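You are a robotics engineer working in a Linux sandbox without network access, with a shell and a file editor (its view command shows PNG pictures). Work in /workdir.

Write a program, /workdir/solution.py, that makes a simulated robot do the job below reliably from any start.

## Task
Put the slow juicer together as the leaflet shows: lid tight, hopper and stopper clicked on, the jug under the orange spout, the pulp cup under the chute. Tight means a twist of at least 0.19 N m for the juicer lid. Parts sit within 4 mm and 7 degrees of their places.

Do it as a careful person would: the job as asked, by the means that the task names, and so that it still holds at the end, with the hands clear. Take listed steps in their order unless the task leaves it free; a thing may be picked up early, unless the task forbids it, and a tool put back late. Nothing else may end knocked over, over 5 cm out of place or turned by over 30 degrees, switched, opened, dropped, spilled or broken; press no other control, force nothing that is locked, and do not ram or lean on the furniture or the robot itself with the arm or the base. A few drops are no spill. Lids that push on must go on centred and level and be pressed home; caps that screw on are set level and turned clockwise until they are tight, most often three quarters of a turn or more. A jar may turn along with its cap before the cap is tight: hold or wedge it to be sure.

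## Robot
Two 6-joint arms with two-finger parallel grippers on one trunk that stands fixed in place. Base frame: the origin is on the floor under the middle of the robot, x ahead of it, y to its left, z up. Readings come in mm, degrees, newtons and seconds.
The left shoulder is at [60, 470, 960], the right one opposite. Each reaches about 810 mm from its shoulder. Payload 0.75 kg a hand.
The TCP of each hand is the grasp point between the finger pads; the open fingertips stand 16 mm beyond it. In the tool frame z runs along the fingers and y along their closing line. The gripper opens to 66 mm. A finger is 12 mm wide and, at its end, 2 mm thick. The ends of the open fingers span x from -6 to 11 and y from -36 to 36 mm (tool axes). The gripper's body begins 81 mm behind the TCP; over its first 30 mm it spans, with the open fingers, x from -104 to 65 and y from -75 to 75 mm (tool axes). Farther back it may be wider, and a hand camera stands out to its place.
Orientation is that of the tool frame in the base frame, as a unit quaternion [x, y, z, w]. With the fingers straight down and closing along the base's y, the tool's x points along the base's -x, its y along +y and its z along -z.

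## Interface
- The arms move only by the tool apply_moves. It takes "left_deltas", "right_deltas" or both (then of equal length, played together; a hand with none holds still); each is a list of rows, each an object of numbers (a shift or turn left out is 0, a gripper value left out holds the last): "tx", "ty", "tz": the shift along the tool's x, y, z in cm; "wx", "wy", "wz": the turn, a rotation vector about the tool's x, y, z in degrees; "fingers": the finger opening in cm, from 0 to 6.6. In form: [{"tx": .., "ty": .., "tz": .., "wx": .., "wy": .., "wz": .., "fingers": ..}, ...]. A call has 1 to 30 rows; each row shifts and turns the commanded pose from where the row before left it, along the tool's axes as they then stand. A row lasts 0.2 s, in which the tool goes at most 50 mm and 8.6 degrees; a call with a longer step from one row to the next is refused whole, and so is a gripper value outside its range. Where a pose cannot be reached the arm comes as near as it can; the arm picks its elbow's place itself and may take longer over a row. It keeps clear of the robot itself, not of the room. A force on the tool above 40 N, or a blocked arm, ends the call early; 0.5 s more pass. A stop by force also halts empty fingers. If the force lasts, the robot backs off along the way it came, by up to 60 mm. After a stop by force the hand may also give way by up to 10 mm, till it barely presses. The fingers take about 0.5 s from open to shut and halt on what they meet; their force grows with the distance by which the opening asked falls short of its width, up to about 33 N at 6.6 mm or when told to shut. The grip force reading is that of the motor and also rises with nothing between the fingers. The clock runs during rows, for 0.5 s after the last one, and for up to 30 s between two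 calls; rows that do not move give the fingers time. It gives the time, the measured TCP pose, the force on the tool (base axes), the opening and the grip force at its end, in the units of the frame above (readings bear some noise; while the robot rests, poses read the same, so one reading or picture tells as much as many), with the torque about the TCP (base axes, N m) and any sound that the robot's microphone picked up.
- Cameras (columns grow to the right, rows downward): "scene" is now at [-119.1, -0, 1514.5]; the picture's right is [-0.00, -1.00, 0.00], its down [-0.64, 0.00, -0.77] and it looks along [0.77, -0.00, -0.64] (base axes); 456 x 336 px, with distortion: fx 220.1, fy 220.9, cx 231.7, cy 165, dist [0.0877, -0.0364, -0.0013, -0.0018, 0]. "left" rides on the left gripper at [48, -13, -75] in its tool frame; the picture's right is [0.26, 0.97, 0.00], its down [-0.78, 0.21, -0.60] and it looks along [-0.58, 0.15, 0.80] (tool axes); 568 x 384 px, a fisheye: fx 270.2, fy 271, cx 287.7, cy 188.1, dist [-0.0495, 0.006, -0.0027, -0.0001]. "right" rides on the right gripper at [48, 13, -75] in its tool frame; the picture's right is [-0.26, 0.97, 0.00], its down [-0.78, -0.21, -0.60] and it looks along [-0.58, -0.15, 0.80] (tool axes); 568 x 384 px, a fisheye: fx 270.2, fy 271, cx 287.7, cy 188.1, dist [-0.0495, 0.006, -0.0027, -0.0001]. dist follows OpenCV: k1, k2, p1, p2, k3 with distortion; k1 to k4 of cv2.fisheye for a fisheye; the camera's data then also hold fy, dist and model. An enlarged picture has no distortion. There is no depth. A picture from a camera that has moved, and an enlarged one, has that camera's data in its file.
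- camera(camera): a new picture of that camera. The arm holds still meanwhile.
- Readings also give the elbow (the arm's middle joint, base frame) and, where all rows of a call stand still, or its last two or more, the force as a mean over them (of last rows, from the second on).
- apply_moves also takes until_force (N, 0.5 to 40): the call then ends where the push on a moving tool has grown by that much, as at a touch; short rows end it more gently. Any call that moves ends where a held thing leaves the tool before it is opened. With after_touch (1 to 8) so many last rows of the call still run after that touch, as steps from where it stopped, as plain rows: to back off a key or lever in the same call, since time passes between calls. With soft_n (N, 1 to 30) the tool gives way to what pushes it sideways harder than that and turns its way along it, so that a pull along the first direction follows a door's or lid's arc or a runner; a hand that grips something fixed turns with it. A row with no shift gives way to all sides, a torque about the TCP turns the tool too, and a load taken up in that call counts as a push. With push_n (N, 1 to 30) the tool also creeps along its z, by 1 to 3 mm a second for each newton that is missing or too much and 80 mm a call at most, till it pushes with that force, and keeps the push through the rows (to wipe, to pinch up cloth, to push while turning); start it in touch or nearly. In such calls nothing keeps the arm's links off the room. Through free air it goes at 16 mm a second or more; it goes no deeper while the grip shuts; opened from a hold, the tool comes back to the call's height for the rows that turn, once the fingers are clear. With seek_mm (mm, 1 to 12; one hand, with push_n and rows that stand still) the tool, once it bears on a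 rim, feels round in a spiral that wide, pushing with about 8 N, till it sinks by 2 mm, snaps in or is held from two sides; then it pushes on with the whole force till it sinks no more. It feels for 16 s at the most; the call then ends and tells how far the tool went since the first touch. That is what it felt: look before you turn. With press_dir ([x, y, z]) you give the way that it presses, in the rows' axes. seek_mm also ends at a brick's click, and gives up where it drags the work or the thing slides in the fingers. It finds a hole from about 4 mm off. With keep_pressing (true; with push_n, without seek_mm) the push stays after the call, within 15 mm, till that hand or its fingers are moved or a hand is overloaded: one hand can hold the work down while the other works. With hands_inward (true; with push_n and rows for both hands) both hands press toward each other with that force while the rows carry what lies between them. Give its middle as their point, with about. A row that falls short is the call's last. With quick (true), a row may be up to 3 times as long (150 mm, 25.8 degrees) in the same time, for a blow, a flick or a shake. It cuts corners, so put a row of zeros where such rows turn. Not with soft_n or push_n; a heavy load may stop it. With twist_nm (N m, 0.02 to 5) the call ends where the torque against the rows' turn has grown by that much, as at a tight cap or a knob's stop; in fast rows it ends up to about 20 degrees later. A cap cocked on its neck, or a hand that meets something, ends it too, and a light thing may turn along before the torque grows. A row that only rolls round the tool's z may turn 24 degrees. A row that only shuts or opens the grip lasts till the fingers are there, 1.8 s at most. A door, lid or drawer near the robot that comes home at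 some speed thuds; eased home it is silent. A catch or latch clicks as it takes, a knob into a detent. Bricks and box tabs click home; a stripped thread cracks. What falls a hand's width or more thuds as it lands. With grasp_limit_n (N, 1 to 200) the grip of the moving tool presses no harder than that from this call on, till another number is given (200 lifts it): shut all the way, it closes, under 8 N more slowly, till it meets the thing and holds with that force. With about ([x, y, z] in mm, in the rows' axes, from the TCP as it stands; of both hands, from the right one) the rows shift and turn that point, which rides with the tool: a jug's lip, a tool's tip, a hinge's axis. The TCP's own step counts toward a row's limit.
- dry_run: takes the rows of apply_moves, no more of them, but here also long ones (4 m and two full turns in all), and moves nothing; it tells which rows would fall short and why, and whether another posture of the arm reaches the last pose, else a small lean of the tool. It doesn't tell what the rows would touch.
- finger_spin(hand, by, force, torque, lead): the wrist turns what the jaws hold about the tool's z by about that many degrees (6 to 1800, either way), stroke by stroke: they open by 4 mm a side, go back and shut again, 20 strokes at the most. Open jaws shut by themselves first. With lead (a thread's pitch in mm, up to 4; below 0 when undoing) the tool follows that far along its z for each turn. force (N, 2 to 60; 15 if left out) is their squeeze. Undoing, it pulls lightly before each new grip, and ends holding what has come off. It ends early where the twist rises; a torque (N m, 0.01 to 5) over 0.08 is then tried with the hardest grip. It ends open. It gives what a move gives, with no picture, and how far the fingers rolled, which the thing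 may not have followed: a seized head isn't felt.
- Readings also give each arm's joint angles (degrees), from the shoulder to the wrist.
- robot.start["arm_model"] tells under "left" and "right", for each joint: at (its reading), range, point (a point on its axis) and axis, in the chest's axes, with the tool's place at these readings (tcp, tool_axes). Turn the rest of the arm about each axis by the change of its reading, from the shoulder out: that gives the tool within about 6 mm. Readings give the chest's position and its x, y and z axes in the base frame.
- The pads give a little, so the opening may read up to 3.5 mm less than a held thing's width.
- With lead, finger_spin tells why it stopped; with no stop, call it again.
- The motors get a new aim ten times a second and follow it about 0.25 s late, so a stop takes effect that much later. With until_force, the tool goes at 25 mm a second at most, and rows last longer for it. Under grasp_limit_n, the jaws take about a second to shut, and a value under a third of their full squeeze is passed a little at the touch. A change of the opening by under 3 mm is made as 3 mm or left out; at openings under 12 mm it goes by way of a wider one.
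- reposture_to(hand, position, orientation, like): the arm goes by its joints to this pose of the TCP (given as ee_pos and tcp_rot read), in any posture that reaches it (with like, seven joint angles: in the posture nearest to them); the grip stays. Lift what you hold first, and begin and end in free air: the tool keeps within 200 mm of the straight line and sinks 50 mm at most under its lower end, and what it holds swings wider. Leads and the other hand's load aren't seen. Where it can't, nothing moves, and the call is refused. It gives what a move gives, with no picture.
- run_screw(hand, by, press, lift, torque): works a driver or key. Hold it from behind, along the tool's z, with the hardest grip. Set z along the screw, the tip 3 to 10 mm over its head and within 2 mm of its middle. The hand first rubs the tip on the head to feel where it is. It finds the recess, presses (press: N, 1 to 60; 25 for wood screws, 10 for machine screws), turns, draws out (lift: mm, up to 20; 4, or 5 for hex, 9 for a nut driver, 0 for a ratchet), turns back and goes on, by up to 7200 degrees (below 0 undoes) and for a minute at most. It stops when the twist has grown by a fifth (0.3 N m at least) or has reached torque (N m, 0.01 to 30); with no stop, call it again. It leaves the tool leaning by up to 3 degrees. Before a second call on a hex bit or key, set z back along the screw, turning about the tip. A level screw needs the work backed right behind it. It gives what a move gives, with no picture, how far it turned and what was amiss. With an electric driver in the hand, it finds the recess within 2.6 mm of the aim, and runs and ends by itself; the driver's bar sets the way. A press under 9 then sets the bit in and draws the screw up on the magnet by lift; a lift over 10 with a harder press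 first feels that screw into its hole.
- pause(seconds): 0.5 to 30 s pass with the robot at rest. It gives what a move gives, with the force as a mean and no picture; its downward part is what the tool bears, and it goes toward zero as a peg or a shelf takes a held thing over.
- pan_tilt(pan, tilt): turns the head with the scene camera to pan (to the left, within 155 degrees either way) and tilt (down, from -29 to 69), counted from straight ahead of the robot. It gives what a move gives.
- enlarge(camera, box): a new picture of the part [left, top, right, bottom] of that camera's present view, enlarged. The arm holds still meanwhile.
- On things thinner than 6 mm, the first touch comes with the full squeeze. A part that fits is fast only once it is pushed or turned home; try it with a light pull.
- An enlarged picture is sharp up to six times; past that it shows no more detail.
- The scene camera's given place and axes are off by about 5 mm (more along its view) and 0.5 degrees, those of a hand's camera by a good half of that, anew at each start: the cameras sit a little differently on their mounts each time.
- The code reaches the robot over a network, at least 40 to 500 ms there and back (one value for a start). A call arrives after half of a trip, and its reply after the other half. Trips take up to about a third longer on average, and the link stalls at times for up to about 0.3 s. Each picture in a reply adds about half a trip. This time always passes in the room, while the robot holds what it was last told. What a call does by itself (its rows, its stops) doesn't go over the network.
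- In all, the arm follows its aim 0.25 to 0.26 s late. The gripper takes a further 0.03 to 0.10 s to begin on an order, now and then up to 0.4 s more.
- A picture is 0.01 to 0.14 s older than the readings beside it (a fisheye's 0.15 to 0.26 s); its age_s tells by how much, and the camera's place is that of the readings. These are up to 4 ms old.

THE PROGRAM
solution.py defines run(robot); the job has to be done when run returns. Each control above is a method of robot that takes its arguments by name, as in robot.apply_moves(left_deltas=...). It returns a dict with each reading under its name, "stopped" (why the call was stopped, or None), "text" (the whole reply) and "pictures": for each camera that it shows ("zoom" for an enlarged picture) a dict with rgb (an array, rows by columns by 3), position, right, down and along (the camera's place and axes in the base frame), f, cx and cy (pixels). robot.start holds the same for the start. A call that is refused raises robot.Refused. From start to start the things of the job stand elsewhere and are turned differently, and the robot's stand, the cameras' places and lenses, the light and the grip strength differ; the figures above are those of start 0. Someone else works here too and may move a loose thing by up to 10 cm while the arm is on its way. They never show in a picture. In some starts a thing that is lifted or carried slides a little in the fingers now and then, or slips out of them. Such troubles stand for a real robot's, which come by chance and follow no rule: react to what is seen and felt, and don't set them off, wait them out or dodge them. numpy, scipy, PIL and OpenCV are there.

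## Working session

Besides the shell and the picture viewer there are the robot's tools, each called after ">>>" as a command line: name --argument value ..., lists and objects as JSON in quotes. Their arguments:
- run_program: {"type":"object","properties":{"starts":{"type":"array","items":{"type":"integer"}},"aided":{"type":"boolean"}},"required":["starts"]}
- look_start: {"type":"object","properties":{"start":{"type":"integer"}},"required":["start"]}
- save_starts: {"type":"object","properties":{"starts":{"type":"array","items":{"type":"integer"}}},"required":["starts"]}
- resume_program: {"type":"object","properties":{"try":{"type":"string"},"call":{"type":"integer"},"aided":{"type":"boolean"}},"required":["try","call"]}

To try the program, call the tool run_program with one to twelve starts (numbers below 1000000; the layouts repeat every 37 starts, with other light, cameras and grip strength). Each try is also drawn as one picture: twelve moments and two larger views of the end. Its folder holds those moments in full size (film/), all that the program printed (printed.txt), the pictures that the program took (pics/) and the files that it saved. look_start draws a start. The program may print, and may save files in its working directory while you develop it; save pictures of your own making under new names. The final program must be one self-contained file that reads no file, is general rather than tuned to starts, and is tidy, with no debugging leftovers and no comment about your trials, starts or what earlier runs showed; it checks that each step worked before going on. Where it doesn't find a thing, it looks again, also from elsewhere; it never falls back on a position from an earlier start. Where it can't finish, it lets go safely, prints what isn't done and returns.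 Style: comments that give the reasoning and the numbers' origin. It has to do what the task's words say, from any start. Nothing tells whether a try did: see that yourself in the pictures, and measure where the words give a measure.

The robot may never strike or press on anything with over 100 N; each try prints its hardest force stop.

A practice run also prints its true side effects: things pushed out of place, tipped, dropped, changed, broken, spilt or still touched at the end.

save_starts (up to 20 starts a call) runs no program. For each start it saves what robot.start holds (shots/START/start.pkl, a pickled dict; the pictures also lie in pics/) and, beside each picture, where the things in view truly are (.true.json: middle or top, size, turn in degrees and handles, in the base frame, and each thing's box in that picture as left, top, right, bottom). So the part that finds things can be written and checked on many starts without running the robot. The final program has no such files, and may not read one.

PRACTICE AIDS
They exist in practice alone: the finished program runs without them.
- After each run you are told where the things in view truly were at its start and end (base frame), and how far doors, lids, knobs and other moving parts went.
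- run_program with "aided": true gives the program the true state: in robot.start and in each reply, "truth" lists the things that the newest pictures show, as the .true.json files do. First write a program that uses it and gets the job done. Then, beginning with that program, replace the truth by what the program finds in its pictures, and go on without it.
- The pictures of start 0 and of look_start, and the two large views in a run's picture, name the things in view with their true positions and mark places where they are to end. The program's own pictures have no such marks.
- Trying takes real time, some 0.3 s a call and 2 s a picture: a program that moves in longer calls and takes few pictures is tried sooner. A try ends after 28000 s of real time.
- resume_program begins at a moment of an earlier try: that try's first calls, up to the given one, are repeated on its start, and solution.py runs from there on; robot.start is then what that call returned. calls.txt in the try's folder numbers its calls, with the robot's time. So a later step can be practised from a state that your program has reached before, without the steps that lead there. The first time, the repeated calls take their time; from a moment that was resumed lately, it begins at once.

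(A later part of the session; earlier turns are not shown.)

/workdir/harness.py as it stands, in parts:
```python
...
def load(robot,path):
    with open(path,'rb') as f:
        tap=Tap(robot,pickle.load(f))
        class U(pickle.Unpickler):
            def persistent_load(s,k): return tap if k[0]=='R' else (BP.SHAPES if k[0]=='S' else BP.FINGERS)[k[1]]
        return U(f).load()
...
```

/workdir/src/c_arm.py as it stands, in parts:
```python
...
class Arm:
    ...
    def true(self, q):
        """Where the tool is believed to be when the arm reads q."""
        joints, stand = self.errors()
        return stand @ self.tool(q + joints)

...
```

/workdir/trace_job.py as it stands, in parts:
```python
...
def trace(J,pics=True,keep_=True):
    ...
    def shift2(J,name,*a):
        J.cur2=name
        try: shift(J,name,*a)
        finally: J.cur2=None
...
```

```bash
cd /workdir; cat src/e_plan.py src/f_moves.py
```

```text
from src.d_find import *
# ----------------------------------------------------------------------------
# Planning: clearance, ways through the air, and how to take and set down a part.
# ----------------------------------------------------------------------------

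PAD = np.array([2.0, 0, 10])  # the middle of the fingers' contact, in the tool frame
TURNS = np.arange(0, 360, 15)
HOVER = 55  # from this far off a part is looked at before the fingers go round it


def hand_points(opening):
    """Points on the hand: dense at the fingertips, sparser farther up."""
    fingers = [np.vstack([P[P[:, 2] > -20], Q[Q[:, 2] <= -20]]) + (0, s * opening / 2, 0)
               for s in FINGERS for P, Q in [(FINGERS[s].skin(4), FINGERS[s].skin(10))]]
    return np.vstack([HAND.skin(18), *fingers])


def strain(q):
    """How awkward a posture is: a stretched elbow jerks, and joints near their ends leave no room to correct."""
    over = np.maximum(np.array([-140, -50, 50, -40, 35, -140]) - q, 0) + np.maximum(q - [140, 65, 140, 40, 105, 140], 0)
    return np.sum((over / [15, 10, 16, 45, 15, 18]) ** 2, -1) + (q[..., 3] / 70) ** 2


def trespass(holds, side, border):
    """The cost of each hold for the hand's reaching over the line y = border from the left (1) or the right (-1)."""
    return (np.maximum(side * (border - apply(holds, HAND.skin(18))[..., 1]), 0).max(-1) / 8) ** 2


@dataclass
class Transfer:
    """One way to take a part and set it down."""

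    arm: Arm
    grasp: np.ndarray   # the tool in the part's frame
    turn: float         # by how much the part ends turned about its axis from the goal's pose
    cost: float


class Planner:
    def __init__(self, arms, things):
        self.arms, self.things = arms, things

    def obstacles(self, arm, skip=()):
        out = [(b.shape, b.pose) for b in self.things.values()
               if b.known and b.name not in skip and not (arm.held and arm.held in (b, b.parent))]
        for other in self.arms:
            if other is not arm:
                out += [(HAND, other.pose), (other.limbs(), np.eye(4))] + [(f.shape, f.pose) for f in other.fingers.values()]
        return out + [(LEAFLET, self.things["board"].pose)]

    def room(self, P, obstacles, most=25):
        """The least distance of each set of points (sets, n, 3) from the table and the obstacles, up to `most`."""
        flat = P.reshape(-1, 3)
        least = np.minimum(flat[:, 2] - self.things["board"].pose[2, 3], most)
        x, y, z = columns = np.ascontiguousarray(flat.T)
        low, high = columns.min(1), columns.max(1)
        for shape, M in obstacles:
            middle, half = apply(M, shape.middle), np.abs(M[:3, :3]) @ (shape.box[1] - shape.middle) + most
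            if np.all((middle + half > low) & (middle - half < high)):
                k = np.nonzero((abs(x - middle[0]) < half[0]) & (abs(y - middle[1]) < half[1]) & (abs(z - middle[2]) < half[2]))[0]
                if len(k):
                    least[k] = np.minimum(least[k], shape.dist(apply(inv(M), flat[k])))
        return least.reshape(P.shape[:-1]).min(-1)

    def clearance(self, arm, q, points, obstacles):
        """The same for the forearm and for points that ride on the tool, at each of a stack of readings."""
        frames = arm.frames(q)
        forearm = apply(frames[2], np.linspace(0, arm.links[1], 8)[:, None] * UP)
        return np.minimum(self.room(apply(arm.true(q), points), obstacles), self.room(forearm, obstacles, 70) - 45)

    @staticmethod
    def carried(arm):
        """Points on the hand and on what it holds, in the tool frame."""
        load = [apply(arm.held.relative, arm.held.shape.skin(9))] if arm.held else []
        return np.vstack([hand_points(arm.opening), *load])

    def route(self, arm, goal):
        """A way to the readings `goal`: up, across and down, as low as keeps 25 mm from everything."""
        points, obstacles = self.carried(arm), self.obstacles(arm)
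        ends = self.clearance(arm, np.array([arm.q, goal]), points, obstacles)

        def raised(q, mm):
            H = arm.true(q)
            straight, fine = arm.reading_for(shifted(H, mm * UP))
            swing = np.degrees(mm / max(norm(H[:2, 3] - arm.shoulder[:2]), 250))
            return straight if fine and straight[2] > 30 else np.clip(q + [0, -swing, 0, 0, swing, 0], arm.LOW, arm.HIGH)

        best, lifts = None, (0, 30, 60, 100, 150, 210, 290)
        for a, b in sorted(itertools.product(lifts, lifts), key=sum):
            if best and best[0] < 0.25 * (a + b):
                break
            corners = [arm.q, raised(arm.q, a / 2), raised(arm.q, a), raised(goal, b), raised(goal, b / 2), goal]
            q = np.vstack([np.linspace(u, v, int(stride(arm.tool(u), arm.tool(v)) / 18) + 2)[1:]
                           for u, v in zip(corners, corners[1:])])
            place = arm.tool(np.vstack([arm.q, q]))[:, :3, 3]
            gone = np.cumsum(norm(np.diff(place, axis=0)))
            wanted, least = (np.minimum(np.minimum(share * ends[0] + rate * gone, share * ends[1] + rate * (gone[-1] - gone)), most)
                             for share, rate, most in ((1, 0.2, 25), (0.5, 0.04, 12)))
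            free = self.clearance(arm, q, points, obstacles)
            cost = 0.25 * (a + b) + 12 * np.maximum(wanted - free, 0).max()
            if np.all(free > least - 2) and (best is None or cost < best[0]):
                best = cost, corners[1:]
        if best is None:
            raise Trouble(f"no free way for the {arm.side} hand")
        return best[1]

    @staticmethod
    def holds(part):
        """Tool poses in the part's frame (variant, turn round its axis), and what speaks against each variant.

        The fingers close across the wall or the axis; the hand may pitch about that line. Pitched forward, its
        camera looks in under the part and the arm reaches farther.
        """
        pitches = np.arange(-70, 71, 10) if part.radius else np.arange(-100, 101, 10)
        variants = [(side, pitch) for side in ((1, -1) if part.radius else (1,)) for pitch in pitches]
        poses = [pose(p=(0, side * part.radius, part.height)) @ hinge(0, -side * part.taper) @ hinge(1, 180 - pitch)
                 @ pose(p=-PAD) for side, pitch in variants]
        return spin(TURNS) @ np.array(poses)[:, None], np.array([((pitch - 20) / 30) ** 2 for _, pitch in variants])

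    @staticmethod
    def way_in(name, M):
        """A part is come at along its axis, but from above if it lies and is taken round its middle."""
        return M[:3, 2] if lean(M) < 40 or PARTS[name].radius else UP

    def transfer(self, arm, name, start, goal, seated, wish=None, bound=60):
        """The best way for this arm to bring a part from the pose start to the pose goal; None if all cost more than `bound`.

        A round part may be turned freely on the way. `wish` gives a further cost of each hold at the goal.
        """
        part, shape = PARTS[name], SHAPES[name]
        holds, awkward = self.holds(part)
        (drop, lead), others = (part.drop, part.lead) if seated else (0, 0), self.obstacles(arm, skip=[name])
        readings, costs = [], []
        for M, rises in ((start, (0, 12, 30, HOVER)), (goal, np.linspace(drop, max(lead + 30, 45), 4))):
            poses = np.array([shifted(M @ holds, r * self.way_in(name, M)) for r in rises])
            (q, fine), cramped = arm.reading_for(poses, 1.5), ~arm.reading_for(poses, 5)[1].all(0)
            readings.append(q)
            costs.append(np.where(fine.all(0), (strain(q[0]) + strain(q[-1])) / 2 + 4 * cramped, np.inf))
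        if seated and name == "auger":  # it must be free to turn by 30 degrees either way
            low = np.where(fine[0], strain(q[0]), np.inf)
            costs[1] = (costs[1] + np.max([np.roll(low, k, 1) for k in range(-2, 3)], 0)) / 2
        keyed = np.where(wrap(TURNS[None] - TURNS[:, None], part.period or 1) == 0, 0, np.inf)
        total = awkward[:, None, None] + costs[0][:, :, None] + costs[1][:, None, :] + keyed
        if wish:
            total += wish(holds)[:, None, :]
        total += (np.abs(readings[0][0][:, :, None, 5] - readings[1][0][:, None, :, 5]) / 150) ** 2
        hands = hand_points(min(part.width + 24, 66)), hand_points(part.width + 10)

        @functools.cache
        def tightness(end, variant, turn):
            """The cost of want of room at one end."""
            if shape.dist(apply(holds[variant, turn], hands[0])).min() < 2:
                return np.inf
            q = readings[end][:, variant, turn]
            free = self.clearance(arm, q, hands[end], others)
            free[0] *= 1 if end and seated else 2  # the fingertips come near the ground in any case
            free = free.min()
            if free > 0.5:
                way_out = np.array([shifted(arm.true(q[-1]), mm * UP) for mm in (30, 60, 90, 120)])
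                free = min(free, self.room(apply(way_out, hands[end]), others).min() - 4)
            if end and seated:  # there the neighbours are near by design, and the hand is guided by the part
                return np.inf if free < 0.5 else 0 if drop else (max(10 - free, 0) / 4) ** 2
            return np.inf if free < 0.5 else (max(20 - free, 0) / 5) ** 2

        best = None
        for k in np.argsort(total, axis=None):
            variant, a, b = np.unravel_index(k, total.shape)
            cost = total[variant, a, b]
            if cost >= bound:
                break
            if cost + tightness(0, variant, a) < bound:
                cost += tightness(0, variant, a) + tightness(1, variant, b)
                if cost < bound:
                    best, bound = Transfer(arm, holds[variant, a], TURNS[b] - TURNS[a], cost), cost
        return best

    def best(self, arms, *job, bound=60):
        """The cheapest transfer by any of these arms, or None."""
        ways = [self.transfer(arm, *job, bound=bound) for arm in arms]
        return min(filter(None, ways), key=lambda way: way.cost, default=None)

    def spots(self, name, arms, keep_free):
        """Free places on the board for a part, as poses; roomy ones that these arms reach with ease come first."""
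        board, size = self.things["board"], np.abs(SHAPES[name].box[:, :2]).max()
        xs, ys = (board.shape.box[:, k] + [size + 8, -size - 7] for k in (0, 1))
        places = apply(board.pose, grid(xs, ys, 25) + board.shape.box[1] * UP)
        taken = [(b.shape, b.pose) for b in self.things.values() if b.known and b.name not in ("board", name)] + keep_free
        P = np.vstack([apply(M, shape.skin(12)) for shape, M in taken])
        room = norm(places[:, None, :2] - P[:, :2]).min(1) - size
        far = sum(np.maximum(norm(places[:, :2] - arm.shoulder[:2]) - 480, 0) ** 2 / 150 for arm in arms)
        way = norm(places - self.things[name].pose[:3, 3])
        order = np.argsort(far + 0.2 * way - 4 * np.minimum(room, 45))
        return [pose(p=places[k]) for k in order if room[k] > 14 and way[k] > 50]

    def stroke(self, arm):
        """The best way for this arm to turn the lid: its cost, the hold, and the turns between which it can swing."""
        lid, (holds, _) = self.things["lid"].pose, self.holds(PARTS["lid"])
        points, others, best = hand_points(66), self.obstacles(arm, skip=["lid"]), (np.inf, None, None)
        for hold in holds[10:17]:  # pitched by 0 to 60 degrees
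            q, fine = arm.reading_for(lid @ hold, 4)
            fine &= arm.reading_for(shifted(lid @ hold, 40 * UP), 2)[1]
            cost = np.where(fine & (self.clearance(arm, q, points, others) > 6), strain(q), np.inf)
            for first, count in itertools.product(range(len(TURNS)), range(3, 8)):
                k = (first - np.arange(count + 1)) % len(TURNS)
                if np.abs(np.diff(q[k], axis=0)).max() < 40:
                    option = cost[k].max() + 30 / count, hold[first], TURNS[count]
                    best = min(best, option, key=lambda o: o[0])
        return best
from src.e_plan import *
# ----------------------------------------------------------------------------
# Handling: finding, taking and setting down
# ----------------------------------------------------------------------------

class Hands:
    def __init__(self, robot):
        self.robot, self.belief = robot, Belief()
        self.arms = [Arm(robot, side, self.belief) for side in ("left", "right")]
        self.things = {name: Body(self.belief, name, shape) for name, shape in SHAPES.items()}
        self.eyes = Eyes(robot, self.belief, self.arms, self.things)
        self.planner = Planner(self.arms, self.things)

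    def home(self, arm):
        """The readings at which an arm is out of the way and its camera has the juicer in view from the side."""
        side = np.sign(arm.shoulder[1])
        return arm.angles(pose(p=(310, 500 * side, 1060)) @ spin(-88 * side) @ hinge(1, 142))

    def move(self, arm, path, pace=30, **options):
        cut = arm.run(path, pace, **options)
        if cut and arm.held and "left the tool" in cut:
            name = arm.held.name
            arm.held = arm.held.forget()
            raise Trouble(f"the {name} slipped out of the fingers")
        if cut:
            raise Trouble(f"the {arm.side} arm was stopped: {cut}")

    def travel(self, arm, H):
        goal, fine = arm.reading_for(H)
        if not fine:
            raise Trouble(f"the {arm.side} hand cannot reach")
        self.move(arm, self.planner.route(arm, goal), 25 if arm.held else 40)

    def rest(self, *arms):
        for arm in arms:
            if np.abs(arm.q - self.home(arm)).max() > 3:
                self.move(arm, self.planner.route(arm, self.home(arm)), 40)
            if arm.opening < 60:  # open fingers hide less
                arm.grip(66)

    def missing(self):
        return [name for name in ("board", *COLOURS) if not self.things[name].known]

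    def check(self, views):
        """Takes in these pictures. Tells which loose things are not where they were, and forgets those places."""
        gone = []
        for body, points in self.eyes.register(views).items():
            if body.name in COLOURS and body.parent is None and points > 40:
                if body.support < 0.4:  # it may only have been nudged
                    self.eyes.refit(views, body, [7, 7, 0.3, 0.3, 0.3, 7])
                if body.support < FAINT:
                    gone.append((body, body.pose[:3, 3]))
                    body.forget()
        return gone

    def survey(self):
        """Finds all that is not known: by the head's camera, and then from above by those of the hands."""
        self.rest(*self.arms)
        whole, board = self.eyes.panorama(), self.things["board"]
        self.check([whole])
        wanted = self.missing()
        for name in wanted:
            if name != "stopper" and not Search(self.eyes, [whole]).find(name) and name == "board":
                raise Trouble("the board is not to be seen")
        for ahead, aside in ((-110, 330), (-110, 210), (0, 400), (-150, 480)):
            # From one side alone, a small thing or one that seems to lie is easily mistaken.
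            doubtful = [name for name in wanted[wanted[:1] == ["board"]:] if self.doubtful(name)]
            if not doubtful:
                break
            for arm in self.arms:
                side = np.sign(arm.shoulder[1])
                H = pose(p=board.pose[:3, 3] + (ahead, aside * side, 340)) @ hinge(1, 180)
                if arm.reading_for(H)[1]:
                    self.travel(arm, H)
            views = [self.eyes.picture(arm.camera) for arm in self.arms]
            self.check(views)
            for name in [name for name in COLOURS if name in doubtful or not self.things[name].known]:
                Search(self.eyes, [whole] + views).find(name)
            wanted = self.missing()

    def doubtful(self, name):
        body = self.things[name]
        return not body.known or lean(body.pose) > 30 or body.support < 0.6

    def look(self, arm, point, aside=False):
        """Looks at a place with the hand's camera and the head's and, if asked, with the other hand's from the side."""
        if arm.held:
            arm.held.shake(six(0.3, 0.4), PAD)
        views = [self.eyes.picture(arm.camera), self.eyes.zoom(self.eyes.head, point, 260)]
        views += [self.eyes.zoom(other.camera, point, 260) for other in self.arms if aside and other is not arm]
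        for body, place in self.check(views):
            Search(self.eyes, [self.eyes.zoom(self.eyes.head, place, 420), views[0]]).find(body.name)
        for sd in (3, 8):
            if arm.held and arm.held.support < 0.62:  # it may have slid in the fingers
                self.eyes.refit(views, arm.held, six(sd, 1.5 * sd), PAD)
        return views

    def trim(self, arm, H, point, caution):
        """Lines up a point of the tool so that a turn of the shoulder alone takes it to its place at H.

        Tells the shoulder's angle for that, and whether the arm was moved.
        """
        for attempt in range(6):
            goal = arm.steer(H, point, caution + 0.1 * attempt)
            step = np.where(np.arange(6) == 1, arm.q, goal)
            if attempt == 5 or np.abs(step - arm.q).max() <= 0.05:
                return goal[1], attempt > 0
            self.move(arm, [step], 8)

    def take_hold(self, arm, name, grasp):
        """Shuts the fingers on a part, with the tool at `grasp` in the part's frame."""
        body, part = self.things[name], PARTS[name]
        planned = body.pose

        def at(mm):
            return shifted(body.pose @ grasp, mm * self.planner.way_in(name, body.pose))

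        arm.grip(min(part.width + 24, 66))
        self.travel(arm, at(HOVER))
        if body.parent is None:
            body.shake([2, 2, 0.3, 0.3, 0.3, 0.5] if lean(planned) < 3 else six(2, 3))
        for mm in (18, 0):
            self.look(arm, apply(body.pose, body.shape.middle))
            if not body.known or stride(planned, body.pose @ spin(0 if part.period else -yaw(inv(planned) @ body.pose))) > 45:
                raise Trouble(f"the {name} is not where it was")
            path = arm.line(at(mm))
            if self.planner.clearance(arm, path, hand_points(arm.opening), self.planner.obstacles(arm, [name])).min() < -1:
                raise Trouble(f"there is no room for the fingers at the {name}")
            self.move(arm, path, 12)
        for _ in range(2):
            if norm(arm.miss(at(0), PAD)[:3]) > 1.5:
                self.move(arm, [arm.steer(at(0), PAD, 0.8)], 8)
        arm.grip(0, 4)
        if not part.width - 4.5 < arm.opening < part.width + 4:
            raise Trouble(f"the fingers did not shut on the {name} as they should")

    def pick(self, arm, name, grasp):
        body = self.things[name]
        self.take_hold(arm, name, grasp)
        arm.held, arm.taken_from = body, body.pose
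        body.ride(arm)
        self.slide_near(arm)
        self.lift_clear(arm)
        body.shake(six(1.5, 3), PAD)
        self.look(arm, apply(body.pose, body.shape.middle))
        if body.support < FAINT:
            raise Trouble(f"the {name} did not come along")

    def slide_near(self, arm):
        """Beyond a reach of some 710 mm the shoulder cannot lift a load, so that is first slid toward it."""
        inward = (arm.shoulder - arm.held.pose[:3, 3]) * [1, 1, 0]
        excess, points = norm(inward) - 685, self.planner.carried(arm)
        if excess < 15 or lean(arm.held.pose) > 3:
            return
        options, others = [], self.planner.obstacles(arm, ["board"])
        for angle, mm in itertools.product(range(-45, 46, 15), np.linspace(10, excess, 5)):
            H = shifted(arm.pose, mm * apply(spin(angle), unit(inward)))
            path = np.array([nudged(arm.pose, share * gap(arm.pose, H)) for share in (0.33, 0.67, 1)])
            free = self.planner.room(apply(path, points) + 12 * UP, others).min()
            if free > 3 and arm.reading_for(H)[1]:
                options.append((mm * np.cos(np.radians(angle)) + 2 * min(free, 10), H))
        if options:
            self.move(arm, arm.line(max(options, key=lambda option: option[0])[1]), 10, touching=True)

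    def lift_clear(self, arm):
        """Goes straight up until the hand and what it holds are clear of all else."""
        for _ in range(4):
            self.draw_back(arm, UP)
            if self.planner.clearance(arm, arm.q[None], self.planner.carried(arm), self.planner.obstacles(arm))[0] > 10:
                break

    def lower(self, arm, at, point, end, force=8):
        """Goes down in short steps to the height `end`, pressing up to a force where it sticks. Tells the height reached."""
        def height():
            return -arm.miss(at(0), point)[2]

        push = 0
        while height() > end + 1.2 and push <= force:
            before = height()
            self.move(arm, [arm.pressing(at(max(before - 5, end - 1)), point, -push * UP)], 5, touching=True)
            push = push + 4 if height() > before - 1 else max(push - 4, 0)
        return height()

    def enter(self, arm, at, point, height):
        """Lines up just above a height, by pictures from three sides, and goes 3 mm below it by the shoulder alone."""
        self.move(arm, arm.line(at(height + 8)), 10)
        for caution in (0.35, 0.6, 0.85):
            self.look(arm, apply(arm.pose, point()), aside=True)
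            if abs(arm.miss(at(height + 8), point())[2]) > 4 or norm(arm.miss(at(height), point())[:2]) > 7:
                self.move(arm, arm.line(at(height + 8)), 8)
            shoulder, moved = self.trim(arm, at(height), point(), caution)
            if not moved:
                break
        beyond = np.degrees(3 / norm(arm.pose[:2, 3] - arm.shoulder[:2]))
        self.move(arm, [np.where(np.arange(6) == 1, shoulder + beyond, arm.q)], 3, touching=True)

    def let_go(self, arm, width, way):
        """Opens the fingers a little and draws them back."""
        if arm.held:
            arm.held.ride(None)
            arm.held.shake([1.5, 1.5, 1.5, 1.5, 1.5, 2])
            arm.held = None
        arm.grip(min(width + 11, 66), 3, grasp_limit_n=200)
        self.draw_back(arm, way)

    def draw_back(self, arm, way):
        """Goes 40 mm this way; at the end of its reach the arm also comes back a little."""
        for back in (0, 8, 20, 40):
            H = shifted(arm.pose, 40 * way + back * unit(arm.shoulder - arm.pose[:3, 3]))
            if arm.reading_for(H)[1]:
                return self.move(arm, arm.line(H), 10)

    def set_down(self, arm, goal):
        """Stands what the hand holds at a free place."""
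        body = arm.held

        def at(mm):
            return shifted(goal, mm * UP) @ inv(body.relative)

        self.travel(arm, at(30))
        body.shake(six(1, 2), PAD)
        self.look(arm, goal[:3, 3])
        self.move(arm, arm.line(at(6)), 8)
        self.lower(arm, at, body.relative[:3, 3], 0, 4)
        arm.relax()
        self.let_go(arm, PARTS[body.name].width, self.planner.way_in(body.name, goal))
        body.settle(goal, [20, 20, 0.3, 0.3, 0.3, 20] if lean(goal) < 3 else six(20, 20))
        self.look(arm, goal[:3, 3])
```

```bash
cd /workdir; sed -i 's/        try: shift(J,name,\*a)/        try: return shift(J,name,*a)/' trace_job.py; cat lg.sh; . ./lg.sh; f 036_start2 300 545 | cut -c1-210 | head -190
```

```text
f () 
{ 
    awk -v a=$2 -v b=$3 '{n=substr($0,2,4)+0} n>=a&&n<=b' runs/$1/log.txt | grep -v -E "^\[....\] +(enter|let_go|verify|plan .* None)" | sed 's/| true c-motor/|/; s/est-true//' | cut -c1-135
}
[ 304]     lowered to 1.4 of 0 F [ 4.7 -8.7  9.8]
[ 309]     look stopper stopper:  [ 5.8 -1.6 -0.6] lean 0.0/0 yaw -55.6/17 foot 756.4/757.0 sup 0.82
[ 312] PRINT Trying again: there is no way to bring the stopper to its place.
[ 312] recover 
[ 312] == FIT stopper t 624.5 cpu 190 00:59:31
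[ 312]   plan stopper right cost 2.8 turn -45 pad [-0.  0. 21.] lean 40
[ 312] pick right stopper [-2. -4. 30.] 
[ 317]     look stopper stopper:  [ 5.8 -2.5 -0.6] lean 0.0/0 yaw -55.6/17 foot 756.4/757.0 sup 0.87
[ 320]     look stopper stopper:  [ 5.6 -2.5 -0.3] lean 0.1/0 yaw -55.5/17 foot 756.7/757.0 sup 0.81
[ 324]    held gap 21.4 grip 33.1 F [1.4 1.3 0.4] q [ 67.   62.2  61.1 -54.4  46.6  91.2]
[ 327]    look stopper stopper:  [ 5.5 -2.5  0.4] lean 1.1/0 yaw -55.6/17 foot 798.4/798.0 sup 0.79
[ 329] steady_bowl 
[ 334]     look stopper off [-0.2 -1.5 38.5] lean 0.6 yaw -45 sup 0.80/0.83 | [   0. -106.] foot 930.0 tilt 1
[ 337]     look stopper off [-0.2 -0.6 39.1] lean 0.7 yaw -45 sup 0.65/0.82 | [   0. -106.] foot 931.0 tilt 1
[ 340]    held gap 3.4 grip 33.3 F [ 3.2 -3.9  0. ] q [-49.5  50.4  52.3   7.6  28.8  -6.7]
[ 340] insert right stopper -45 
[ 343]    look stopper off [ 4.  -1.7 36. ] lean 2.6 yaw -43 sup 0.75/0.64 | [   0. -106.] foot 931.0 tilt 1
[ 347]     look stopper off [ 0.3  1.9 20.5] lean 0.7 yaw -45 sup 0.74/0.65 | [  -4. -102.] foot 917.0 tilt 1
[ 355]     look stopper off [ 2.   1.  21.4] lean 1.1 yaw -45 sup 0.77/0.66 | [  -2. -103.] foot 918.0 tilt 2
[ 363]     look stopper off [ 0.8 -0.1 20. ] lean 2.1 yaw -46 sup 0.75/0.65 | [  -3. -104.] foot 917.0 tilt 1
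[ 374]    lowered to 6.8 of 1.0 F [-0.2 -0.6 14.2]
[ 376]    lowered to 6.3 of 1.0 F [ 4.6  3.4 15.3]
[ 378]    lowered to 7.0 of 1.0 F [ 0.7 -0.1 11.1]
[ 380]    lowered to 7.3 of 1.0 F [-1.  -1.9 10.2]
[ 384]    look stopper off [ 1.3 -0.   7.1] lean 0.6 yaw -44 sup 0.73/0.37 | [  -3. -104.] foot 904.0 tilt 2
[ 388]     look stopper off [ 0.2  0.5 20.8] lean 0.2 yaw -45 sup 0.74/0.38 | [  -4. -104.] foot 918.0 tilt 2
[ 396]     look stopper off [ 1.3  1.  22.6] lean 0.4 yaw -44 sup 0.76/0.39 | [  -3. -103.] foot 919.0 tilt 2
[ 404]     look stopper off [ 2.2 -0.  23.3] lean 0.7 yaw -44 sup 0.74/0.39 | [  -1. -104.] foot 920.0 tilt 2
[ 412]    lowered to 6.8 of 1.0 F [ 2.2  1.  16.8]
[ 414]    lowered to 6.9 of 1.0 F [-0.5 -1.6 11.1]
[ 416]    lowered to 7.1 of 1.0 F [-1.1 -2.8 10.5]
[ 418]    lowered to 7.2 of 1.0 F [-0.3  0.9 11.1]
[ 422]    look stopper off [2.6 0.7 7.9] lean 0.5 yaw -45 sup 0.74/0.38 | [  -1. -103.] foot 905.0 tilt 1
[ 426]     look stopper off [ 0.3 -1.  20.4] lean 0.1 yaw -45 sup 0.76/0.39 | [  -3. -104.] foot 917.0 tilt 1
[ 434]     look stopper off [ 0.9  0.8 21.5] lean 0.3 yaw -44 sup 0.71/0.36 | [  -3. -103.] foot 918.0 tilt 1
[ 442]     look stopper off [ 0.9  0.9 22.4] lean 1.3 yaw -46 sup 0.74/0.36 | [  -2. -103.] foot 919.0 tilt 1
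[ 452]    lowered to 6.8 of 1.0 F [ 1.7  1.  15.6]
[ 454]    lowered to 6.9 of 1.0 F [ 1.2  2.8 13.4]
[ 456]    lowered to 6.9 of 1.0 F [-0.4 -3.9 12.4]
[ 458]    lowered to 6.8 of 1.0 F [ 1.6  2.6 15.3]
[ 462]    look stopper off [3.9 2.2 8.1] lean 1.6 yaw -45 sup 0.71/0.37 | [   0. -102.] foot 904.0 tilt 2
[ 466]     look stopper off [ 2.6 -0.3 20.9] lean 0.8 yaw -44 sup 0.77/0.54 | [  -4. -104.] foot 916.0 tilt 2
[ 473]     look stopper off [ 1.3  1.  21.7] lean 1.2 yaw -45 sup 0.76/0.64 | [  -4. -103.] foot 916.0 tilt 1
[ 481]     look stopper off [ 0.9  1.4 22.3] lean 1.8 yaw -46 sup 0.75/0.68 | [  -5. -102.] foot 917.0 tilt 1
[ 489]    lowered to -1.0 of 1.0 F [-0.1 -0.4  8.1]
[ 493]    look stopper off [ 0.7 -0.2 -0.9] lean 0.3 yaw -45 sup 0.87/0.57 | [  -5. -105.] foot 894.0 tilt 1
[ 498]     look stopper off [-0.  -0.2 -0.4] lean 1.0 yaw -46 sup 0.81/0.72 | [  -5. -105.] foot 894.0 tilt 0
[ 498] click right stopper 
[ 503]    look stopper off [ 0.1 -0.3  0. ] lean 0.1 yaw -46 sup 0.83/0.73 | [  -5. -105.] foot 894.0 tilt 0
[ 507]     look stopper off [ 0.1 -0.3  0. ] lean 0.1 yaw -46 sup 0.79/0.74 | [  -5. -105.] foot 894.0 tilt 0
[ 513]     look stopper off [ 0.1 -0.4  0. ] lean 0.1 yaw -46 sup 0.79/0.73 | [  -5. -105.] foot 894.0 tilt 0
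[ 517]     look stopper off [ 0.1 -0.4  0. ] lean 0.2 yaw -46 sup 0.78/0.73 | [  -5. -105.] foot 894.0 tilt 0
[ 523]     >> apply_moves  ['heard: snap']
[ 527]     look stopper off [ 0.3 -0.3 -1.6] lean 0.1 yaw -46 sup 0.84/0.73 | [  -6. -105.] foot 892.0 tilt 0
[ 535] == FIT cup t 996.9 cpu 261 01:09:44
[ 535]   plan cup left cost 7.0 turn -15 pad [-33.   9.  88.] lean 30
[ 535] pick left cup [-33.  12.  98.] 
[ 539]     look cup off [-2.8 -2.3 -0.4] lean 0.8 yaw -12 sup 0.85/0.73 | [  0. 108.] foot 757.0 tilt 0
[ 542]     look cup off [-2.7 -2.3 -0.5] lean 0.7 yaw -12 sup 0.83/0.73 | [  0. 108.] foot 757.0 tilt 0
[ 544]    held gap 3.4 grip 32.8 F [ 7.6 -5.   1.8] q [-38.5  57.7  51.2 -30.6  68.3  93.7]
```

```bash
cd /workdir; . ./lg.sh; f 036_start0 255 545 | grep -v "lowered" | cut -c1-125 | head -90
```

```text
[ 255]     look stopper stopper:  [-2.2  4.5 -0.4] lean 1.8/0 yaw 0.0/-17 foot 797.6/798.0 sup 0.90
[ 255]  set_down left [353. 143. 757.] 
[ 258]     look stopper stopper:  [-1.7  3.9 -0.8] lean 0.3/2 yaw -14.8/-32 foot 786.2/787.0 sup 0.91
[ 266]     look stopper stopper:  [-3.1  3.4 -0.3] lean 0.0/0 yaw -15.2/-32 foot 756.7/757.0 sup 0.89
[ 269] PRINT Trying again: there is no way to bring the stopper to its place.
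[ 269] recover 
[ 269] == FIT stopper t 485.0 cpu 142 00:56:17
[ 269]   plan stopper right cost 4.2 turn -30 pad [-0.  0. 21.] lean 40
[ 269] pick right stopper [-3. -3. 30.] 
[ 271]      >> apply_moves  ['right hand out of reach, approached as far as the arm can: row 9 (row 9: joint 5 at its end (1 
[ 271]   !! Trouble('the right arm was stopped: out of reach')
[ 271] PRINT Trying again: the right arm was stopped: out of reach.
[ 271] recover 
[ 275] == FIT stopper t 498.5 cpu 144 00:56:28
[ 275]   plan stopper right cost 4.2 turn -30 pad [-0.  0. 21.] lean 40
[ 275] pick right stopper [-3. -3. 30.] 
[ 280]     look stopper stopper:  [-3.1  3.4 -0.5] lean 0.0/0 yaw -15.2/-32 foot 756.5/757.0 sup 0.82
[ 283]     look stopper stopper:  [-3.   3.5 -0.3] lean 0.1/0 yaw -15.2/-32 foot 756.7/757.0 sup 0.89
[ 286]    held gap 21.2 grip 33.2 F [0.9 4.6 1.1] q [ 71.   73.   37.6 -36.5  44.7  63.5]
[ 289]    look stopper stopper:  [-2.   3.7  0.3] lean 0.9/1 yaw -15.3/-32 foot 801.3/801.0 sup 0.89
[ 290] steady_bowl 
[ 294]     look stopper off [-5.8 -3.3 31.8] lean 0.8 yaw -30 sup 0.81/0.87 | [  -5. -108.] foot 924.0 tilt 0
[ 297]     look stopper off [-6.  -2.7 32.3] lean 0.8 yaw -30 sup 0.69/0.86 | [  -4. -108.] foot 925.0 tilt 0
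[ 301]    held gap 3.2 grip 32.6 F [-0.5  0.4  0.1] q [-49.3  38.9  68.1   5.1  34.   -6.5]
[ 301] insert right stopper -30 
[ 304]    look stopper off [-5.8 -4.7 30.7] lean 0.7 yaw -29 sup 0.76/0.48 | [  -4. -108.] foot 925.0 tilt 0
[ 308]     look stopper off [-0.4 -0.3 18.8] lean 0.3 yaw -30 sup 0.68/0.47 | [   1. -104.] foot 913.0 tilt 0
[ 316]     look stopper off [ 0.2  1.  20.2] lean 0.9 yaw -31 sup 0.76/0.46 | [   2. -103.] foot 915.0 tilt 0
[ 323]     look stopper off [ 1.4  1.1 21.6] lean 0.8 yaw -29 sup 0.78/0.46 | [   3. -102.] foot 916.0 tilt 1
[ 346]    look stopper off [3.2 2.  9.6] lean 1.2 yaw -30 sup 0.79/0.35 | [   5. -102.] foot 904.0 tilt 1
[ 350]     look stopper off [ 0.6  0.9 19.4] lean 0.8 yaw -30 sup 0.75/0.38 | [   2. -103.] foot 914.0 tilt 0
[ 358]     look stopper off [ 1.9  0.7 21.2] lean 0.5 yaw -29 sup 0.79/0.36 | [   3. -103.] foot 916.0 tilt 1
[ 366]     look stopper off [ 1.4  0.7 20.8] lean 0.8 yaw -30 sup 0.77/0.36 | [   3. -104.] foot 916.0 tilt 0
[ 387]    look stopper off [2.8 1.8 9.4] lean 1.2 yaw -30 sup 0.79/0.36 | [   5. -102.] foot 904.0 tilt 1
[ 391]     look stopper off [ 0.8  0.3 20.5] lean 0.4 yaw -30 sup 0.74/0.40 | [   3. -104.] foot 915.0 tilt 0
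[ 399]     look stopper off [ 0.4  1.1 20.8] lean 0.3 yaw -29 sup 0.76/0.39 | [   3. -103.] foot 916.0 tilt 1
[ 407]     look stopper off [ 0.5  0.7 20.4] lean 1.2 yaw -30 sup 0.75/0.37 | [   3. -103.] foot 915.0 tilt 1
[ 424]    look stopper off [2.3 2.9 9.3] lean 1.4 yaw -30 sup 0.76/0.36 | [   4. -101.] foot 904.0 tilt 1
[ 428]     look stopper off [ 1.4  1.3 21.4] lean 0.3 yaw -30 sup 0.80/0.42 | [   4. -102.] foot 916.0 tilt 0
[ 436]     look stopper off [ 1.   0.7 19.9] lean 0.8 yaw -30 sup 0.75/0.42 | [   3. -103.] foot 915.0 tilt 1
[ 442]     look stopper off [ 0.6  0.6 19.9] lean 0.9 yaw -30 sup 0.75/0.43 | [   3. -103.] foot 915.0 tilt 1
[ 457]     GONE [('strainer', 0.23)]
[ 458]     refind strainer False
[ 458]    look stopper off [2.9 2.7 9.3] lean 1.3 yaw -30 sup 0.76/0.39 | [   5. -102.] foot 905.0 tilt 1
[ 462]     look stopper off [ 7.5  1.1 19.4] lean 0.7 yaw -27 sup 0.75/0.50 | [   3. -103.] foot 913.0 tilt 1
[ 471]     look stopper off [ 0.5  1.4 22.1] lean 0.6 yaw -30 sup 0.75/0.49 | [  -4. -103.] foot 916.0 tilt 1
[ 479]     look stopper off [ 0.6  0.9 22. ] lean 0.8 yaw -29 sup 0.74/0.46 | [  -5. -103.] foot 916.0 tilt 1
[ 490]    look stopper off [1.5 0.2 1.5] lean 0.3 yaw -30 sup 0.85/0.42 | [  -4. -104.] foot 896.0 tilt 1
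[ 495]     look stopper off [ 0.1 -0.5  1.6] lean 0.6 yaw -30 sup 0.89/0.55 | [  -5. -104.] foot 897.0 tilt 1
[ 495] click right stopper 
[ 500]    look stopper off [ 0.3 -0.4  1.4] lean 0.1 yaw -31 sup 0.91/0.65 | [  -5. -104.] foot 897.0 tilt 1
[ 504]     look stopper off [ 0.3 -0.5  1.3] lean 0.1 yaw -31 sup 0.86/0.66 | [  -5. -104.] foot 897.0 tilt 1
[ 512]     look stopper off [ 0.4 -0.5  1.2] lean 0.1 yaw -31 sup 0.87/0.67 | [  -5. -104.] foot 897.0 tilt 1
[ 520]     look stopper off [ 0.4 -0.5  1.2] lean 0.1 yaw -31 sup 0.87/0.68 | [  -5. -104.] foot 897.0 tilt 1
[ 526]     >> apply_moves  ['heard: snap']
[ 530]     look stopper off [ 0.3 -0.4 -1.5] lean 0.3 yaw -31 sup 0.88/0.75 | [  -5. -105.] foot 894.0 tilt 0
[ 537] survey 
[ 545]    board:  [-1.6  1.8 -0.1] lean 0.1/0 yaw 0.1/0 foot 744.9/745.0 sup 0.61
[ 545]    motor:  [-2.4  2.3  0.7] lean 0.3/0 yaw -3.0/0 foot 757.7/757.0 sup 0.71
[ 545]    cup:  [-2.   2.3  0.6] lean 0.0/0 yaw -14.4/173 foot 757.6/757.0 sup 0.63
[ 545]    jug:  [-1.9  2.   0.4] lean 0.3/0 yaw -0.2/0 foot 757.4/757.0 sup 0.55
[ 545]    sieve:  [-1.3  1.9 -0. ] lean 0.0/0 yaw -0.2/-101 foot 829.0/829.0 sup 0.79
[ 545]    bowl:  [-2.9  3.1  1. ] lean 0.2/0 yaw -2.4/-3 foot 883.0/882.0 sup 0.88
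[ 545]    stopper:  [-2.1  2.8  0.5] lean 0.2/0 yaw -33.0/-48 foot 892.5/892.0 sup 0.96
[ 545]    cage:  [-2.4  3.1  0.2] lean 0.1/0 yaw -179.5/0 foot 757.2/757.0 sup 0.78
[ 545]    strainer:  [-2.8  5.  -0.1] lean 0.0/0 yaw 0.0/143 foot 756.9/757.0 sup 0.87
[ 545]    auger:  [-3.2  4.2  0.4] lean 0.2/0 yaw 0.0/81 foot 744.9/745.0 sup 0.70
[ 545]    lid:  [-0.9  1.9 -0.1] lean 0.2/0 yaw 0.1/-76 foot 756.9/757.0 sup 0.74
[ 545]    hopper:  [-0.2  1.6 -0.2] lean 0.7/0 yaw -0.0/77 foot 756.8/757.0 sup 0.73
[ 545]    pusher:  [-3.6  4.5  0.4] lean 0.4/0 yaw 0.1/92 foot 744.9/745.0 sup 0.78
[ 545] == FIT cup t 906.5 cpu 246 01:08:27
[ 545]   plan cup left cost 6.6 turn -45 pad [-33.   9.  88.] lean 30
[ 545] pick left cup [-33.  12.  98.] 
```

```bash
cd /workdir; for s in 4 5 7; do echo == $s; . ./lg.sh; f 036_start$s 0 2000 | awk '/== FIT stopper/{p=1} /== FIT cage/{p=0} p' | grep -E "steady|insert|lowered|click|look stopper off|FIT" | awk '/steady/{q=1} q' | cut -c1-125 | grep -v "lowered" | head -22; done; python3 - <<'E'
import json,glob
for s in range(20):
    f=glob.glob(f'shots/{s}/**/*scene*.true.json',recursive=True)[0]
    d=json.load(open(f))
    d=d if isinstance(d,list) else d.get('things',d)
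    print(s,[(t['name'],t.get('turn',t.get('yaw'))) for t in d if t['name'] in('juicer motor','motor','board','chopping board') or 'motor' in t['name'] or 'board' in t['name']],end='; ')
E
```

```text
== 4
[ 347] steady_bowl 
[ 351]     look stopper off [-2.6  0.6 36. ] lean 0.8 yaw 0 sup 0.74/0.83 | [  -2. -104.] foot 928.0 tilt 1
[ 354]     look stopper off [-2.8  1.5 36.5] lean 1.0 yaw 0 sup 0.67/0.81 | [  -1. -104.] foot 928.0 tilt 1
[ 356] insert right stopper 0 
[ 359]    look stopper off [ 1.5 -0.5 34. ] lean 1.3 yaw 2 sup 0.71/0.62 | [  -1. -104.] foot 929.0 tilt 1
[ 363]     look stopper off [-0.7 -1.9 15.9] lean 0.5 yaw 0 sup 0.75/0.65 | [  -3. -105.] foot 911.0 tilt 2
[ 371]     look stopper off [ 1.5  0.4 20. ] lean 0.8 yaw -0 sup 0.74/0.66 | [  -2. -103.] foot 915.0 tilt 1
[ 379]     look stopper off [ 0.4  0.8 19.4] lean 0.5 yaw -0 sup 0.75/0.66 | [  -3. -103.] foot 914.0 tilt 2
[ 389]    look stopper off [ 1.1 -0.   0.1] lean 0.5 yaw -0 sup 0.86/0.64 | [  -2. -104.] foot 895.0 tilt 3
[ 394]     look stopper off [ 0.5 -0.8  0.5] lean 2.1 yaw -0 sup 0.91/0.68 | [  -4. -104.] foot 896.0 tilt 1
[ 394] click right stopper 
[ 399]    look stopper off [-0.2 -0.5  0.5] lean 0.5 yaw -0 sup 0.91/0.70 | [  -4. -104.] foot 896.0 tilt 1
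[ 403]     look stopper off [-0.2 -0.5  0.6] lean 0.5 yaw -0 sup 0.88/0.70 | [  -4. -104.] foot 896.0 tilt 1
[ 411]     look stopper off [-0.2 -0.5  0.6] lean 0.5 yaw -0 sup 0.89/0.69 | [  -4. -104.] foot 896.0 tilt 1
[ 418]     look stopper off [-0.2 -0.5  0.6] lean 0.6 yaw -0 sup 0.90/0.70 | [  -4. -105.] foot 896.0 tilt 1
[ 431]     look stopper off [ 0.3 -0.7 -1.6] lean 1.1 yaw -0 sup 0.89/0.63 | [  -4. -105.] foot 894.0 tilt 0
== 5
[ 380] steady_bowl 
[ 384]     look stopper off [-0.5 -0.4 49.3] lean 0.4 yaw 60 sup 0.81/0.87 | [  -1. -106.] foot 941.0 tilt 1
[ 387]     look stopper off [-0.6 -0.4 49.4] lean 0.4 yaw 60 sup 0.85/0.87 | [  -2. -106.] foot 941.0 tilt 1
[ 389] insert right stopper -300 
[ 392]    look stopper off [ 2.1 -1.3 49. ] lean 0.8 yaw 61 sup 0.78/0.82 | [  -1. -106.] foot 941.0 tilt 1
[ 396]     look stopper off [ 1.4  0.6 20.9] lean 0.4 yaw 60 sup 0.79/0.83 | [  -3. -105.] foot 913.0 tilt 2
[ 404]     look stopper off [ 1.1  1.2 21.8] lean 0.6 yaw 61 sup 0.81/0.83 | [  -3. -104.] foot 914.0 tilt 2
[ 412]     look stopper off [ 0.9  2.  21.7] lean 0.6 yaw 61 sup 0.81/0.83 | [  -3. -103.] foot 914.0 tilt 2
[ 420]    look stopper off [-0.3 -0.3  0.8] lean 0.7 yaw 60 sup 0.85/0.80 | [  -4. -105.] foot 893.0 tilt 1
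[ 425]     look stopper off [ 0.3 -0.4  0.3] lean 0.8 yaw 60 sup 0.89/0.82 | [  -4. -105.] foot 893.0 tilt 0
[ 425] click right stopper 
[ 430]    look stopper off [ 0.3 -0.2  0.5] lean 0.1 yaw 60 sup 0.91/0.80 | [  -4. -105.] foot 893.0 tilt 0
[ 434]     look stopper off [ 0.3 -0.2  0.5] lean 0.2 yaw 60 sup 0.85/0.80 | [  -4. -105.] foot 893.0 tilt 0
[ 441]     look stopper off [ 0.3 -0.2  0.5] lean 0.2 yaw 60 sup 0.86/0.80 | [  -4. -105.] foot 893.0 tilt 0
[ 450]     look stopper off [ 0.2 -0.2 -1.4] lean 0.2 yaw 60 sup 0.92/0.74 | [  -4. -105.] foot 891.0 tilt 1
== 7
[ 254] steady_bowl 
[ 258]     look stopper off [ 2.  -3.5 41.5] lean 0.5 yaw -120 sup 0.84/0.83 | [   2. -108.] foot 934.0 tilt 0
[ 261]     look stopper off [ 2.  -3.4 41.7] lean 0.4 yaw -120 sup 0.74/0.85 | [   2. -107.] foot 934.0 tilt 0
[ 264] insert right stopper -120 
[ 267]    look stopper off [ 3.7 -3.3 44.2] lean 1.1 yaw -120 sup 0.66/0.78 | [   2. -107.] foot 935.0 tilt 0
[ 271]     look stopper off [ 1.5 -0.  16.9] lean 0.7 yaw -120 sup 0.75/0.84 | [   0. -104.] foot 909.0 tilt 1
[ 278]     look stopper off [ 1.8  0.8 19.1] lean 0.2 yaw -121 sup 0.78/0.85 | [   0. -103.] foot 912.0 tilt 1
[ 284]     look stopper off [ 0.9  0.3 20.2] lean 0.3 yaw -121 sup 0.77/0.85 | [  -1. -104.] foot 913.0 tilt 1
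[ 294]    look stopper off [ 0.  -0.4  0.5] lean 0.6 yaw -120 sup 0.85/0.82 | [  -2. -104.] foot 894.0 tilt 0
[ 299]     look stopper off [ 0.3 -0.5  0.4] lean 1.2 yaw -120 sup 0.94/0.83 | [  -2. -104.] foot 894.0 tilt 0
[ 299] click right stopper 
[ 304]    look stopper off [ 0.1 -0.1  0.5] lean 0.2 yaw -120 sup 0.94/0.80 | [  -2. -104.] foot 894.0 tilt 0
[ 309]     look stopper off [ 0.2 -0.1  0.5] lean 0.2 yaw -121 sup 0.89/0.82 | [  -3. -104.] foot 894.0 tilt 0
[ 317]     look stopper off [ 0.2 -0.2  0.4] lean 0.3 yaw -121 sup 0.91/0.83 | [  -3. -105.] foot 894.0 tilt 0
[ 323]     look stopper off [ 0.2 -0.2  0.4] lean 0.3 yaw -121 sup 0.92/0.82 | [  -3. -105.] foot 894.0 tilt 0
[ 333]     look stopper off [ 0.4 -0.2 -1.2] lean 0.6 yaw -121 sup 0.92/0.80 | [  -2. -105.] foot 892.0 tilt 0
0 [('juicer motor', -90.0), ('long bamboo board', -90.0)]; 1 [('juicer motor', -90.0), ('long bamboo board', -90.0)]; 2 [('juicer motor', -90.0), ('long bamboo board', -90.0)]; 3 [('juicer motor', -90.0), ('long bamboo board', -90.0)]; 4 [('juicer motor', -90.0), ('long bamboo board', -90.0)]; 5 [('juicer motor', -90.0), ('long bamboo board', -90.0)]; 6 [('juicer motor', -90.0)]; 7 [('juicer motor', -90.0), ('long bamboo board', -90.0)]; 8 [('juicer motor', -90.0), ('long bamboo board', -90.0)]; 9 [('juicer motor', -90.0), ('long bamboo board', -90.0)]; 10 [('juicer motor', -90.0), ('long bamboo board', -90.0)]; 11 [('juicer motor', -90.0), ('long bamboo board', -90.0)]; 12 [('juicer motor', -90.0), ('long bamboo board', -90.0)]; 13 [('juicer motor', -90.0), ('long bamboo board', -90.0)]; 14 [('juicer motor', -90.0), ('long bamboo board', -90.0)]; 15 [('juicer motor', -90.0), ('long bamboo board', -90.0)]; 16 [('juicer motor', -90.0), ('long bamboo board', -90.0)]; 17 [('juicer motor',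 -90.0)]; 18 [('juicer motor', -90.0), ('long bamboo board', -90.0)]; 19 [('juicer motor', -90.0), ('long bamboo board', -90.0)]; 
```

```bash
cd /workdir; grep -n "out of reach" runs/036_start0/log.txt runs/036_start19/log.txt | cut -c1-420; python3 sends.py 036_start0 270 272 2>&1 | tail -20 | cut -c1-220; cat sends.py; cat off.py
```

```text
runs/036_start0/log.txt:117:[ 271]      >> apply_moves  ['right hand out of reach, approached as far as the arm can: row 9 (row 9: joint 5 at its end (1 is at the shoulder); short by 18.0 mm and 3.0 degrees)']
runs/036_start0/log.txt:118:[ 271]   !! Trouble('the right arm was stopped: out of reach')
runs/036_start0/log.txt:119:[ 271] PRINT Trying again: the right arm was stopped: out of reach.
runs/036_start19/log.txt:113:[ 259]       >> apply_moves  ["left hand out of reach, approached as far as the arm can: row 3 (row 3: the arm would meet the robot's body; short by 4.0 mm and 1.0 degrees)"]
runs/036_start19/log.txt:114:[ 259]    !! Trouble('the left arm was stopped: out of reach')
runs/036_start19/log.txt:115:[ 259] PRINT Trying again: the left arm was stopped: out of reach.
runs/036_start0/look0266.pkl
270 r 3 [ -32.5   -0.9  100.9   33.3  100.1 -120.3] [-0.8  0.4  0.5  0.7  0.1 -0.8] [ 306.6 -498.8 1056.1] [ 1. -2.  2.]
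271 r 30 [ -47.7  -45.9   99.2   36.6  126.5 -130.8] [-0.7  0.2  0.6  0.6 -0.  -0.8] [ 129.4 -407.5 1177. ] [ 2. -1.  6.]
272 r 1 [ -48.2  -46.    99.3   36.6  126.6 -130.9] [-1.2  0.1  0.7  0.7  0.1 -0.9] [ 129.3 -407.5 1176.7] [ 2. -1.  5.]
"python3 sends.py RUN first last [name]: joints, lag and believed place after each send"
import sys,glob
from off import *
run,a,b=sys.argv[1],int(sys.argv[2]),int(sys.argv[3])
d=np.loadtxt(f'runs/{run}/sends.txt'); d=d[(d[:,0]>=a)&(d[:,0]<=b)]
f=max(f for f in glob.glob(f'runs/{run}/look*.pkl') if int(f[-8:-4])<=max(a,int(sys.argv[5]) if len(sys.argv)>5 else 0))
J,views=fetch(f); J.eyes.register(views); print(f)
for r in d:
    arm=J.arms[0 if r[1] else 1]; arm.q=r[10:16]
    p=(inv(J.seat(sys.argv[4]))@J.things[sys.argv[4]].pose)[:3,3] if len(sys.argv)>4 and sys.argv[4]!='-' else arm.pose[:3,3]
    print(int(r[0]),arm.side[0],int(r[3]),r[10:16].round(1),(r[10:16]-r[4:10]).round(1),p.round(1),r[16:19].round())
"offline: load a checkpoint without a robot"
from trace_job import *
class Dummy:
    start={}; Refused=RuntimeError
def ck(path): return load(Dummy(),path)
```

```bash
cd /workdir; . ./lg.sh; f 036_start19 0 2000 | awk '/== FIT stopper/{p=1} p' | cut -c1-150 | head -60; grep -m3 "stopper" runs/036_start19/log.txt | cut -c1-200
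```

```text
[ 211] == FIT stopper t 417.1 cpu 116 00:55:00
[ 211] shift stopper 
[ 211]  pick left stopper [ 0.  0. 31.] 
[ 215]      look stopper stopper:  [1.  0.3 2.9] lean 0.0/63 yaw -0.0/-63 foot 744.9/738.0 sup 0.43
[ 218]      look stopper stopper:  [1.1 0.2 2.8] lean 0.1/63 yaw -0.0/-63 foot 744.8/738.0 sup 0.43
[ 220]    !! Trouble('the fingers did not shut on the stopper as they should')
[ 220] PRINT Trying again: the fingers did not shut on the stopper as they should.
[ 220] recover 
[ 225] == FIT stopper t 473.8 cpu 145 00:56:10
[ 225] shift stopper 
[ 225]  pick left stopper [ 0.  0. 31.] 
[ 229]      look stopper stopper:  [2.9 0.9 1.8] lean 0.2/90 yaw 0.0/1 foot 744.8/740.0 sup 0.48
[ 232]      look stopper stopper:  [2.9 0.9 1.7] lean 0.2/90 yaw 0.0/1 foot 744.7/740.0 sup 0.42
[ 234]    !! Trouble('the fingers did not shut on the stopper as they should')
[ 234] PRINT Trying again: the fingers did not shut on the stopper as they should.
[ 234] recover 
[ 239] == FIT stopper t 534.6 cpu 177 00:57:28
[ 239] shift stopper 
[ 239]  pick left stopper [-5.  0. 30.] 
[ 243]      look stopper stopper:  [7.7 2.6 1.6] lean 0.3/90 yaw 0.0/4 foot 744.6/740.0 sup 0.40
[ 246]      look stopper stopper:  [7.6 2.5 1.6] lean 0.4/90 yaw 0.1/4 foot 744.6/740.0 sup 0.37
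[ 249]     held gap 21.5 grip 33.5 F [ 2.9 -0.5 -1. ] q [-21.3  65.3  49.2   7.3  44.8 152.1]
[ 253]     look stopper stopper:  [6.1 2.6 3.6] lean 1.6/90 yaw 0.3/4 foot 828.6/822.0 sup 0.38
[ 253]  set_down left [308.  96. 757.] 
[ 256]     look stopper stopper:  [4.9 9.3 8. ] lean 3.0/90 yaw -15.7/-12 foot 797.0/786.0 sup 0.48
[ 259]       >> apply_moves  ["left hand out of reach, approached as far as the arm can: row 3 (row 3: the arm would meet the robot's b
[ 259]    !! Trouble('the left arm was stopped: out of reach')
[ 259] PRINT Trying again: the left arm was stopped: out of reach.
[ 259] recover 
[ 260]  put_away left 
[ 260]   set_down left [360. 295. 757.] 
[ 264]      look stopper stopper:  [0.5 2.1 9. ] lean 1.6/90 yaw 149.6/151 foot 786.0/774.0 sup 0.45
[ 268]      lowered to 6.0 of 0 F [ 5.3 -2.5 23.3]
[ 273]      look stopper stopper:  [0.3 4.7 1.8] lean 0.0/90 yaw 150.1/151 foot 756.8/752.0 sup 0.29
[ 275] == FIT stopper t 645.7 cpu 219 00:59:40
[ 275] shift stopper 
[ 275]  pick left stopper [-0. -0. 31.] 
[ 279]      look stopper stopper:  [-2.6  6.2  1.8] lean 0.0/90 yaw 150.1/151 foot 756.8/752.0 sup 0.39
[ 282]      look stopper stopper:  [-2.5  6.2  1.8] lean 0.0/90 yaw 150.1/151 foot 756.8/752.0 sup 0.31
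[ 284]    !! Trouble('the fingers did not shut on the stopper as they should')
[ 284] PRINT Trying again: the fingers did not shut on the stopper as they should.
[ 284] END t 685.3 cpu 243 01:00:35
[  16]    stopper: est-true [0.2 4.  2.9] lean 0.0/63 yaw -0.0/-63 foot 744.9/738.0 sup 0.71
[ 211] == FIT stopper t 417.1 cpu 116 00:55:00
[ 211]   plan stopper None
```

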